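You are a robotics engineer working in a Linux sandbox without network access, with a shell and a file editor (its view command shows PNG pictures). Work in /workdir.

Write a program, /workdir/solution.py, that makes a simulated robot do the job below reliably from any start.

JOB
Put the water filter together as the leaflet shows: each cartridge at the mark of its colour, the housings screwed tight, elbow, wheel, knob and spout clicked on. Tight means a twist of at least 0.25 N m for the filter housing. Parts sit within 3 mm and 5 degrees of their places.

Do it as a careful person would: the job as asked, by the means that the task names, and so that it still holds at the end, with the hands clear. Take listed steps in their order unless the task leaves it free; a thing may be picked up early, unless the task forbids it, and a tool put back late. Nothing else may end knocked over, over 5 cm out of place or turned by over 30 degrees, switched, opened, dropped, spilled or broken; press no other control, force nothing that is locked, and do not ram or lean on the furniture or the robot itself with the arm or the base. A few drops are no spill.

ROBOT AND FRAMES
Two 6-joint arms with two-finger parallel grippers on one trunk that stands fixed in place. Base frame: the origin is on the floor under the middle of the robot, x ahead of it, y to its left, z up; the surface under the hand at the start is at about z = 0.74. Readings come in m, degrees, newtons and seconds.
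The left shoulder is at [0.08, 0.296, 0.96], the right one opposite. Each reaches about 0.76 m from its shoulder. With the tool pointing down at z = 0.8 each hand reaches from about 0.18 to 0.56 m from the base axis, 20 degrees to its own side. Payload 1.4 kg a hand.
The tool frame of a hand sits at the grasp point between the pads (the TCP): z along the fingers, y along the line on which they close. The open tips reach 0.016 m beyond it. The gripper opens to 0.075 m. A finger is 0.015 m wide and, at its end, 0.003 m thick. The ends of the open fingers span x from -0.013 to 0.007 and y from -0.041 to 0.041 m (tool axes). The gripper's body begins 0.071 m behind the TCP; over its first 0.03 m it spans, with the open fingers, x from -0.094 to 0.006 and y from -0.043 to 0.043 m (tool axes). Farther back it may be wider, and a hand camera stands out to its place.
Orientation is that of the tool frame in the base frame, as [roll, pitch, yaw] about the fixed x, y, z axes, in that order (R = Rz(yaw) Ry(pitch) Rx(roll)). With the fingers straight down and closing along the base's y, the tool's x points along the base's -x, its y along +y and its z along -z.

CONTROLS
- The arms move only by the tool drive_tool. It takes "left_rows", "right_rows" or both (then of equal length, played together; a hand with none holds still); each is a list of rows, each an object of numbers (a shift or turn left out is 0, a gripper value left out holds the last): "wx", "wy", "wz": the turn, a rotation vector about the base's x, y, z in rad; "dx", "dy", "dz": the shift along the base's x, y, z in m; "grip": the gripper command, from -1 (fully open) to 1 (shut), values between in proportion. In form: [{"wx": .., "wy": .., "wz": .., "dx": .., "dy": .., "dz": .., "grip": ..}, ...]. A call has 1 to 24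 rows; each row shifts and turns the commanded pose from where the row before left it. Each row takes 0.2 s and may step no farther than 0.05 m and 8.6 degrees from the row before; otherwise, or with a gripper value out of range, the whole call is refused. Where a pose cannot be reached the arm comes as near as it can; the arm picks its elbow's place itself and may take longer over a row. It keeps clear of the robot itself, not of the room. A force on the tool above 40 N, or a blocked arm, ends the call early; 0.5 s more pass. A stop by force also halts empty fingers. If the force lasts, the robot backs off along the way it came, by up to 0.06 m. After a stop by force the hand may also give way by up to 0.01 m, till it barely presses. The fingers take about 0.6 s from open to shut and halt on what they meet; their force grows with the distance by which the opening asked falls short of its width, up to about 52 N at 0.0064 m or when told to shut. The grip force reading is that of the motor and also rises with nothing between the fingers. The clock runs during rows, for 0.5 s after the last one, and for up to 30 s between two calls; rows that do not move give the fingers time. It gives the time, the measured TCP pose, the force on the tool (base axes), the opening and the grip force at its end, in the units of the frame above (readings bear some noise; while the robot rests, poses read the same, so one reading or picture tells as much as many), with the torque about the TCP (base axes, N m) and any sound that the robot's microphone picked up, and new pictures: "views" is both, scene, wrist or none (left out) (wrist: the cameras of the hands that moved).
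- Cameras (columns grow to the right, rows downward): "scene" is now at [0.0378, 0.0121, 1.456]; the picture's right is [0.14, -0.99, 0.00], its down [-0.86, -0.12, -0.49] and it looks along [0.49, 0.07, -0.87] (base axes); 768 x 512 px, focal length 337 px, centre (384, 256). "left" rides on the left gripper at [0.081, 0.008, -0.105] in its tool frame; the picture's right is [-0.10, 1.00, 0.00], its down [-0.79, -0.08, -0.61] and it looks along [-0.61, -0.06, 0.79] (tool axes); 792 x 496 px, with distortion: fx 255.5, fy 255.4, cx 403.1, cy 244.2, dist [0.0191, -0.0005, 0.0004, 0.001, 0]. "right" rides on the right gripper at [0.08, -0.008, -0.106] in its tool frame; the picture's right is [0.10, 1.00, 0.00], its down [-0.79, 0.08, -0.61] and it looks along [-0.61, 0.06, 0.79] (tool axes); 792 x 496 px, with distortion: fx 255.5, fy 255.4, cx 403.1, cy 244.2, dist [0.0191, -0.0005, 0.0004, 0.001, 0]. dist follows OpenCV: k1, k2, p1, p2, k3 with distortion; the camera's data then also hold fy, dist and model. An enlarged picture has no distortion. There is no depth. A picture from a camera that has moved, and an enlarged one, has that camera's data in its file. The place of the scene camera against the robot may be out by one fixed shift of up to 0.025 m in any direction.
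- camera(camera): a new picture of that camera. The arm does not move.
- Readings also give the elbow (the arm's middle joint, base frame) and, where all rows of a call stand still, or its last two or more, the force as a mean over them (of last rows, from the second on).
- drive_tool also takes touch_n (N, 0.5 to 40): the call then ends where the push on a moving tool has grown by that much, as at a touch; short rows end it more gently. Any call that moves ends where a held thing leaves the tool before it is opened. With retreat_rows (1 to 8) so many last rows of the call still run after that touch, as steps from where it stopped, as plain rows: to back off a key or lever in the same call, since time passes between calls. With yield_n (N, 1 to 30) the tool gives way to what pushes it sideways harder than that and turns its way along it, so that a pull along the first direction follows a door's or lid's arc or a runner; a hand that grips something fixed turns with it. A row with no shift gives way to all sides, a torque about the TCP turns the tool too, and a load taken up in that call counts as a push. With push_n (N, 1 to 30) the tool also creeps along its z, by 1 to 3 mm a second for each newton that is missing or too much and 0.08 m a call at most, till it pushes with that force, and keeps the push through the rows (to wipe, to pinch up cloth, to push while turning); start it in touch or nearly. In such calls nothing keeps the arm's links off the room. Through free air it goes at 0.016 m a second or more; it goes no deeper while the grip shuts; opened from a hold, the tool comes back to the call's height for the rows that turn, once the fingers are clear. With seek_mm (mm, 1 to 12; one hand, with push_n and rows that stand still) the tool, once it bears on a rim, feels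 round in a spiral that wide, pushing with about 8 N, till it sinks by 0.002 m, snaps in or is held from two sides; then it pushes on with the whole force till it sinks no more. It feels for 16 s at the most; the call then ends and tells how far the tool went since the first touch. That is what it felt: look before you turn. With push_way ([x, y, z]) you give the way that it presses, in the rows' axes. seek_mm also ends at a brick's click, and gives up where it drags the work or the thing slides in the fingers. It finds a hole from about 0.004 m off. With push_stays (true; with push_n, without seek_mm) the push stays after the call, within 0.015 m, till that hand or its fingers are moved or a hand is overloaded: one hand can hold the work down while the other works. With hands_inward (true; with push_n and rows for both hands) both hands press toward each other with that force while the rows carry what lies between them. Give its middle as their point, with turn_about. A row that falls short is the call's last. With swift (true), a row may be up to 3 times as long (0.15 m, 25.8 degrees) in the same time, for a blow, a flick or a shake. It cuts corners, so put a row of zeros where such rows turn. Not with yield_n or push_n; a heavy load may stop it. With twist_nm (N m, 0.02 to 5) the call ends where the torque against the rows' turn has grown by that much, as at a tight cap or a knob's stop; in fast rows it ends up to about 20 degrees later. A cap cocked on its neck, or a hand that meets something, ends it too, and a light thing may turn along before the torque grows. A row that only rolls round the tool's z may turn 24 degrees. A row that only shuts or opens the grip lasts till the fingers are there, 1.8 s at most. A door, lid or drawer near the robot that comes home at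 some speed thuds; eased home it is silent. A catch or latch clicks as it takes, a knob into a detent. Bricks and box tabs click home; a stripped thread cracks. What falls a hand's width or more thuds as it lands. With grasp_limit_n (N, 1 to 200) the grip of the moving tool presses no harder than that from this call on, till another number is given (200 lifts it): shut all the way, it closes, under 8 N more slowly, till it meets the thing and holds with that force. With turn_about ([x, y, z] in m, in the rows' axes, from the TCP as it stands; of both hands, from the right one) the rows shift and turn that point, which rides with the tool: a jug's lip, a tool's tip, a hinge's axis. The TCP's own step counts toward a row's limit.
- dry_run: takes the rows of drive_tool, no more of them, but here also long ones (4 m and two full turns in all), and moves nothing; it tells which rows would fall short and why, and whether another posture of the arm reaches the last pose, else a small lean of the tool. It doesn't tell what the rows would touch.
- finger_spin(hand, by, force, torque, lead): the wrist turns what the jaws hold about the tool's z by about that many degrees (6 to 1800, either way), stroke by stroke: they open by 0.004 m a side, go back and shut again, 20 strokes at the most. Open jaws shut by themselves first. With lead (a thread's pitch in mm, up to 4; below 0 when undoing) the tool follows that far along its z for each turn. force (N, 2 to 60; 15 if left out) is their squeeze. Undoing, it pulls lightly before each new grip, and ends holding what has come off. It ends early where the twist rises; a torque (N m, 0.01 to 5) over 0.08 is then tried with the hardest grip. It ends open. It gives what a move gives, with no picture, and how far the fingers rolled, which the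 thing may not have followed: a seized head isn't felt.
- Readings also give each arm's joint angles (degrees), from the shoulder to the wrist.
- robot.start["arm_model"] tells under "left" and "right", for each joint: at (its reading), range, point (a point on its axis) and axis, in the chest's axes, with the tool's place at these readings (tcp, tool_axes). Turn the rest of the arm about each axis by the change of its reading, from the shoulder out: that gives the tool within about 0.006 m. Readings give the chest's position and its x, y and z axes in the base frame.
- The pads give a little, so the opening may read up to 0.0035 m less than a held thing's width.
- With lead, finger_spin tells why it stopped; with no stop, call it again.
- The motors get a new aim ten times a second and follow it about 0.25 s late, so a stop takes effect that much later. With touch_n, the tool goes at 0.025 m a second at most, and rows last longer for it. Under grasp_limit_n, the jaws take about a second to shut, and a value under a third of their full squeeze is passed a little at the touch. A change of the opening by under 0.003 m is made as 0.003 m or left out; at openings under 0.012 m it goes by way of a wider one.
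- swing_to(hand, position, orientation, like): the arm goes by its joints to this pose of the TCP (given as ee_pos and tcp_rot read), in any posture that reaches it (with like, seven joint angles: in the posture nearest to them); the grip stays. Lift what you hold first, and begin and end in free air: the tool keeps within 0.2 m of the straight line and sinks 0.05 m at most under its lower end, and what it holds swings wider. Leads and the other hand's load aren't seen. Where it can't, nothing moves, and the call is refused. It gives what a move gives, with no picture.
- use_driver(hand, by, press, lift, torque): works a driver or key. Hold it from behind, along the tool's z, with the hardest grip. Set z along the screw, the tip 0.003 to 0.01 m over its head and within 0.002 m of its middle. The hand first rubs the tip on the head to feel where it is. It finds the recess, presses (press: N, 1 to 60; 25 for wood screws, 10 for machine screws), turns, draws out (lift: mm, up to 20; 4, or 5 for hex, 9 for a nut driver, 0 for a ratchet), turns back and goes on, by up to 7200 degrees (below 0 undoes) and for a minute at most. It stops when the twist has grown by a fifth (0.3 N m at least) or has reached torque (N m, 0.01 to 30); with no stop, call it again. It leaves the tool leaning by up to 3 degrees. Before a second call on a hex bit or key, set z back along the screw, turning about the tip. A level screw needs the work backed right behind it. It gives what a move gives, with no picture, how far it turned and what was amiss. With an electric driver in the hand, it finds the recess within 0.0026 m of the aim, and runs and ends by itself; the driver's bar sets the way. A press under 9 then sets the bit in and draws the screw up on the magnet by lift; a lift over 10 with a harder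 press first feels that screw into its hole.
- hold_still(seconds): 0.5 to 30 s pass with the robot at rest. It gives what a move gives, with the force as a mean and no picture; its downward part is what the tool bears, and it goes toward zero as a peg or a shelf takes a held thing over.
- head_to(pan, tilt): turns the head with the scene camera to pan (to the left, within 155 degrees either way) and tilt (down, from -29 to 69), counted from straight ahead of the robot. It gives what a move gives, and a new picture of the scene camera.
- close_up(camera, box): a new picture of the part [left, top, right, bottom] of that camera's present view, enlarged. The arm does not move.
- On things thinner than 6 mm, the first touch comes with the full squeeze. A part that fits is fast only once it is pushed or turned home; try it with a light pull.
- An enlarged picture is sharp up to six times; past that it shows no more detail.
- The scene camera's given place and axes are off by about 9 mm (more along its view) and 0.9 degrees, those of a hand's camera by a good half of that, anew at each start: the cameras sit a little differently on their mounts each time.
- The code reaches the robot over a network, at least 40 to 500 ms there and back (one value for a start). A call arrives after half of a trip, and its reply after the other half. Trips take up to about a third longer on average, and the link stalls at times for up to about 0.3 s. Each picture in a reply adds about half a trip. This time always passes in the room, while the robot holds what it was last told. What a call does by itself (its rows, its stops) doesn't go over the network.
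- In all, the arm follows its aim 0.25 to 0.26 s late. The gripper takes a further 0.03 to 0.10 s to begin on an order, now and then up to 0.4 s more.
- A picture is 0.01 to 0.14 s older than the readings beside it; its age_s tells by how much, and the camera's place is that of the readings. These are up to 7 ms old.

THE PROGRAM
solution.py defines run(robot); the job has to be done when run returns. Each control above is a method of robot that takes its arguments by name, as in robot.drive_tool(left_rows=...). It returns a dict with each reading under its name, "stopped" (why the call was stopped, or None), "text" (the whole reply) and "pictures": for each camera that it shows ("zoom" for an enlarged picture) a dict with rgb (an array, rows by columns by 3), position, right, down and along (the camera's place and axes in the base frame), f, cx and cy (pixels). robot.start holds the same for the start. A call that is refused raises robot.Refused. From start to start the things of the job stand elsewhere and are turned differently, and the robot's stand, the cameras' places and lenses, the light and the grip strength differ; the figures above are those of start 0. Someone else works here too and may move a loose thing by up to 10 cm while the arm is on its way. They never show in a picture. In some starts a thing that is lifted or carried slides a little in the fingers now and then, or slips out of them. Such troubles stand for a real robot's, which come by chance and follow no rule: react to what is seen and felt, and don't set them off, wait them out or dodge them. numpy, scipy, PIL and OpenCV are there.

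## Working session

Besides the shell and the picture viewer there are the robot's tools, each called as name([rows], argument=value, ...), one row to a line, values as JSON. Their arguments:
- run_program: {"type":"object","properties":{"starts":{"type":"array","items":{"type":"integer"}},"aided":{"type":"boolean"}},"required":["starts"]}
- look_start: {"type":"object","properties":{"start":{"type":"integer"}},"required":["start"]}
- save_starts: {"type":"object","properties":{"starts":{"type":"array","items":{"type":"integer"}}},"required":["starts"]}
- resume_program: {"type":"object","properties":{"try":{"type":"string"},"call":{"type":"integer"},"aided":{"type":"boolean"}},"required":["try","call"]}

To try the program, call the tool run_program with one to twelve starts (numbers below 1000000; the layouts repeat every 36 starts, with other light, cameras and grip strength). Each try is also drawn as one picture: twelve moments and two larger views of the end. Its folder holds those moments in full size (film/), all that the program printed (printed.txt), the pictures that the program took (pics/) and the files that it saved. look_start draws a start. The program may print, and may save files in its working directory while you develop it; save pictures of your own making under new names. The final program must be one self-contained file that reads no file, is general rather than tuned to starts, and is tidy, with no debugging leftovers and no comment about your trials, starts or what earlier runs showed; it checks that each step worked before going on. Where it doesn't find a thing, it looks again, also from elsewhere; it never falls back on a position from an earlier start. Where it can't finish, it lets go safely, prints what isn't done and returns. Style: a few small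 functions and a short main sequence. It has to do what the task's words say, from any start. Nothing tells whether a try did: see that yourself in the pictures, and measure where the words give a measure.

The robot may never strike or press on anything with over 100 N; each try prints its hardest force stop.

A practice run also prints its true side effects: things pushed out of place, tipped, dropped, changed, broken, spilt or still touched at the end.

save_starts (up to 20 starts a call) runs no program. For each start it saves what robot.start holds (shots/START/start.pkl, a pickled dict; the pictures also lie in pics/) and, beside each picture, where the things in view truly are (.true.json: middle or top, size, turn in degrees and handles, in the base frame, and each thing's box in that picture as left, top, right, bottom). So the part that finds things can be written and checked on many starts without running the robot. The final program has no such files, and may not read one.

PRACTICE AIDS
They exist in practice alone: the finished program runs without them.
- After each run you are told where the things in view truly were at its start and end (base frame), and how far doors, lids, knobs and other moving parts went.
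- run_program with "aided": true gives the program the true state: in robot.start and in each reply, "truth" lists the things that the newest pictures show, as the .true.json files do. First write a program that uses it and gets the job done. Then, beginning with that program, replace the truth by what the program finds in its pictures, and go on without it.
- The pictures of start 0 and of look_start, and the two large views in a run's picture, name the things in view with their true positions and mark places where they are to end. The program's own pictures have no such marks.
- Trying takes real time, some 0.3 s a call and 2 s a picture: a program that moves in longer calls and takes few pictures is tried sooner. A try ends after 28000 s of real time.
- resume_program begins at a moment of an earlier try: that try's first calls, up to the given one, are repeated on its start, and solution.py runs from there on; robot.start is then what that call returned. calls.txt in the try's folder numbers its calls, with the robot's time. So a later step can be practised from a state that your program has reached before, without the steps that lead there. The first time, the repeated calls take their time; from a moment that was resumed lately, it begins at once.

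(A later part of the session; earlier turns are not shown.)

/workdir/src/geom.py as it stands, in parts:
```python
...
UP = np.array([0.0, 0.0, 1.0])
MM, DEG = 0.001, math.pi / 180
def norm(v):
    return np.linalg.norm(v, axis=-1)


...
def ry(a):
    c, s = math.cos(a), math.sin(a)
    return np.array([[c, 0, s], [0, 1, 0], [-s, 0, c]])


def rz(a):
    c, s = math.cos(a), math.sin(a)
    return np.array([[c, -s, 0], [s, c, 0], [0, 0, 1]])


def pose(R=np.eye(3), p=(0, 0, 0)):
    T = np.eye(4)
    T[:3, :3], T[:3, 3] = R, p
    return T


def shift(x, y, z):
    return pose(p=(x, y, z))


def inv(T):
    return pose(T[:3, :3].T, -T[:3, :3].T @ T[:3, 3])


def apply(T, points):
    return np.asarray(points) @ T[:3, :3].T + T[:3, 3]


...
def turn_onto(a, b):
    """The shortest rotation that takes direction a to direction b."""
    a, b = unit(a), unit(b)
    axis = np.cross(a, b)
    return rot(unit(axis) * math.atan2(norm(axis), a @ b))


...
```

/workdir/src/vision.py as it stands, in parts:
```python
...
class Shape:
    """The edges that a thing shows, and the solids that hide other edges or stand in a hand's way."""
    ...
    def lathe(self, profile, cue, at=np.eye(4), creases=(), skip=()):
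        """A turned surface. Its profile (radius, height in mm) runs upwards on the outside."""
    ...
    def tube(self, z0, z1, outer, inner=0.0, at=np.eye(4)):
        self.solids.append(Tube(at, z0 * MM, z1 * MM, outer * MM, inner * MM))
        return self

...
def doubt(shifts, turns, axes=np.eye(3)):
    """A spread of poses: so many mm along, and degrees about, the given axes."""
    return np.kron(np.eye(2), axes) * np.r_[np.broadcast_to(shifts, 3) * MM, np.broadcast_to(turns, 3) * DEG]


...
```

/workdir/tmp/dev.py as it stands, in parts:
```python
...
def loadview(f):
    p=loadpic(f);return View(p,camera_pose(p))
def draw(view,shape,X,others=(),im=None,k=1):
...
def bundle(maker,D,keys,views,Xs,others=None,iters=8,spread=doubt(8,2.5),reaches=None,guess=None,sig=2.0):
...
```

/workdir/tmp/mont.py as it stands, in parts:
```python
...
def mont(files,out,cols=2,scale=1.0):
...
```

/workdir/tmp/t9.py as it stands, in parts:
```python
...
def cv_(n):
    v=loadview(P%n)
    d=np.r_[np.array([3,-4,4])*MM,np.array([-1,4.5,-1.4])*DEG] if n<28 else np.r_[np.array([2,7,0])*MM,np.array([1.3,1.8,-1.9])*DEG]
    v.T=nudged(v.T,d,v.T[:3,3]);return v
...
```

```bash
cd /workdir && cat > tmp/t14.py <<'EOF'
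exec(open('/workdir/tmp/t9.py').read().split("if __name__")[0])
def block(D): return Shape().lathe([(0,0),(D['r'],0),(D['r'],D['h']),(D['i'],D['h']),(D['i'],5)],YELLOW,creases={2:ANY,3:LIGHT}).tube(0,D['h'],D['r'],D['i'])
def spout(D):
    s=Shape();r,R,H=D['r'],D['R'],D['H']
    s.lathe([(0,0),(D['p'],0),(D['p'],D['s0']),(9,D['s0']),(9,D['s1']),(r,D['s2']),(r,H)],ANY,skip=(5,)).tube(D['s0'],D['s1'],9).tube(0,H,D['p']-2)
    pts=[np.array([R-R*math.cos(a),0,H+R*math.sin(a)]) for a in np.linspace(0,math.pi,9)]+[np.array([2*R,0,D['o']])]
    for a,b in zip(pts,pts[1:]):
        s.lathe([(r,0),(r,norm(b-a))],ANY,pose(turn_onto(UP+[1e-6,0,0],b-a),a*MM))
    s.lathe([(0,0),(r,0),(r,2)],ANY,shift(2*R*MM,0,D['o']*MM))
    return s
vs=[loadview('/workdir/runs/004_start3/pics/014_zoom.png'),cv_(25)]
B=dict(r=40,h=34,i=8.5);S=dict(r=4.8,R=39.5,H=125.5,p=7,s0=40,s1=68,s2=74,o=108)
Xb=[Fit(block(B),shift(.599,-.374,.74),[v],np.array([.6,-.37,.76]),doubt(12,.5)).X for v in vs]
B,Xb=bundle(block,B,['h','i'],vs,Xb,spread=doubt(8,.5))
Xs=[]
for v,X in zip(vs,Xb):
    G=X@pose(rz(-65*DEG)@ry(4*DEG),(-0.001,0,0.004));f=Fit(spout(S),G,[v],apply(G,[0,0,.03]),doubt(2,3),[(block(B),X)]);print(f.share);Xs.append(f.X)
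ot=[[(block(B),X)] for X in Xb]
S,Xs=bundle(spout,S,['r','R','p','s0','s1','s2','o'],vs,Xs,ot,spread=doubt(2,2))
for a,b in zip(Xb,Xs):print((inv(a)@b)[:3])
ims=[]
for v,X,b,o in zip(vs,Xs,Xb,ot): ims.append(draw(v,block(B),b,[(spout(S),X)],draw(v,spout(S),X,o,k=2),k=2))
mont([ims[0][0:600,400:1100],ims[1][0:1000,400:1100]],'/workdir/tmp/m.png',2,1.2)
EOF
python tmp/t14.py
```

```text
share [0.91 0.85]
h=31.97(0.23), i=7.78(0.34)
0.5714285714285714
0.4628099173553719
share [0.75 0.64]
r=3.95(0.08), R=40.61(0.49), p=7.14(0.22), s0=39.06(1.02), s1=65.74(0.98), s2=68.53(2.00), o=108.54(0.57)
[[ 0.44  0.9  -0.    0.  ]
 [-0.9   0.44 -0.04 -0.  ]
 [-0.03  0.02  1.    0.01]]
[[ 0.42  0.91  0.05 -0.  ]
 [-0.9   0.42 -0.06  0.  ]
 [-0.08 -0.03  1.    0.01]]
```

View /workdir/tmp/m.png

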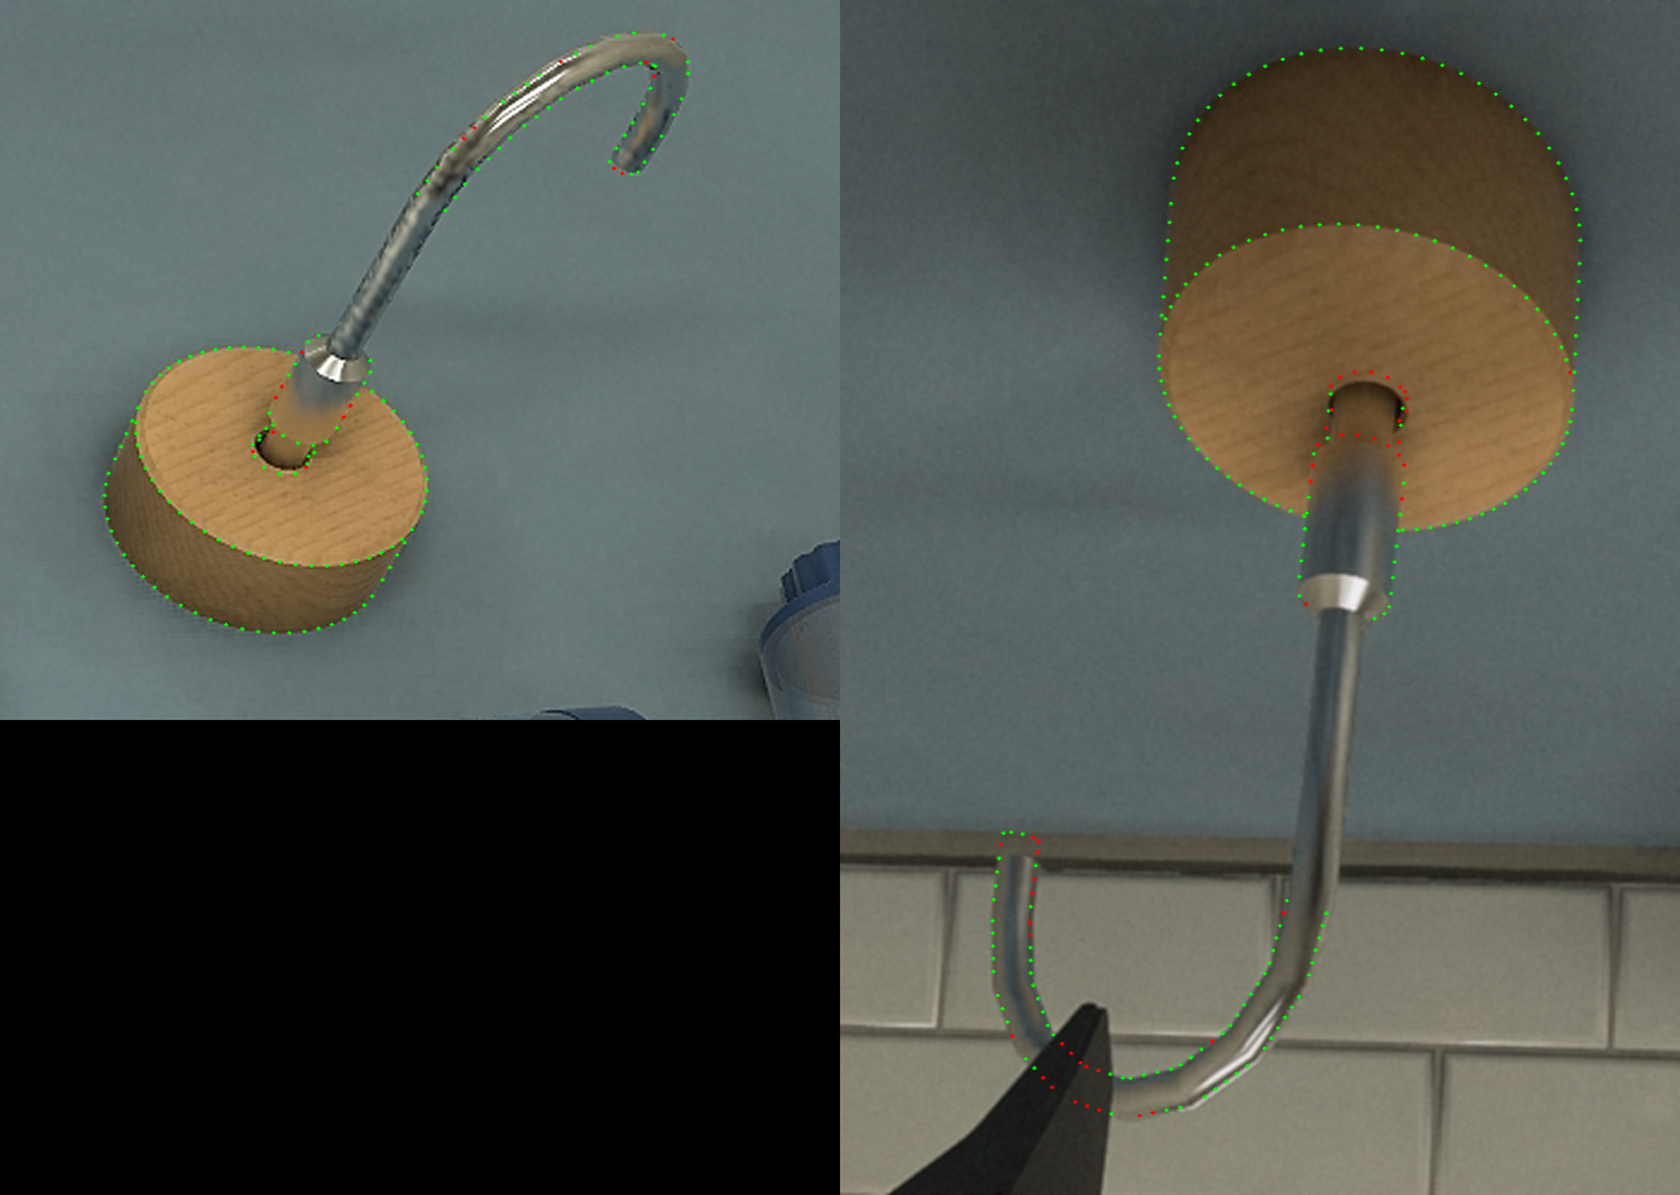

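```bash
cd /workdir && python - <<'EOF'
import json
for f in ('runs/006_start3/pics/013_zoom.json','runs/006_start3/pics/000_right.json','runs/004_start3/pics/014_zoom.json','runs/004_start3/pics/003_scene.json'): print(json.load(open(f)))
EOF
grep -n "close_up" runs/006_start3/calls.txt | head -4; mkdir -p old && cp src/geom.py old/geom0.py && cp src/parts.py old/parts0.py && cp src/vision.py old/vision0.py
```

```text
{'position': [0.2306, -0.2693, 0.9402], 'right': [-0.3977, 0.9175, -0.0102], 'down': [0.6045, 0.2704, 0.7493], 'along': [0.6902, 0.2918, -0.6621], 'f': 1370.8, 'cx': 402.4, 'cy': 834.6, 'age_s': 0.065}
{'position': [0.235, -0.248, 1.1116], 'right': [-0.0962, 0.9954, 0.0063], 'down': [0.784, 0.0719, 0.6166], 'along': [0.6132, 0.0642, -0.7873], 'f': 255.5, 'cx': 403.1, 'cy': 244.2, 'fy': 255.4, 'dist': [0.0191, -0.0005, 0.0004, 0.001, 0], 'model': 'radial', 'age_s': 0.069}
{'position': [0.0552, 0.0001, 1.4731], 'right': [0.0006, -1.0, 0.0], 'down': [-0.7663, -0.0005, -0.6425], 'along': [0.6425, 0.0004, -0.7663], 'f': 1296.5, 'cx': -234.7, 'cy': 174.9, 'age_s': 0.083}
{'position': [0.0552, 0.0001, 1.4731], 'right': [0.0006, -1.0, 0.0], 'down': [-0.7664, -0.0004, -0.6424], 'along': [0.6424, 0.0004, -0.7664], 'f': 303.9, 'cx': 384.0, 'cy': 256.0, 'age_s': 0.09}
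3:3 5.3 s close_up
5:5 7.0 s close_up
7:7 8.8 s close_up
9:9 10.6 s close_up
```

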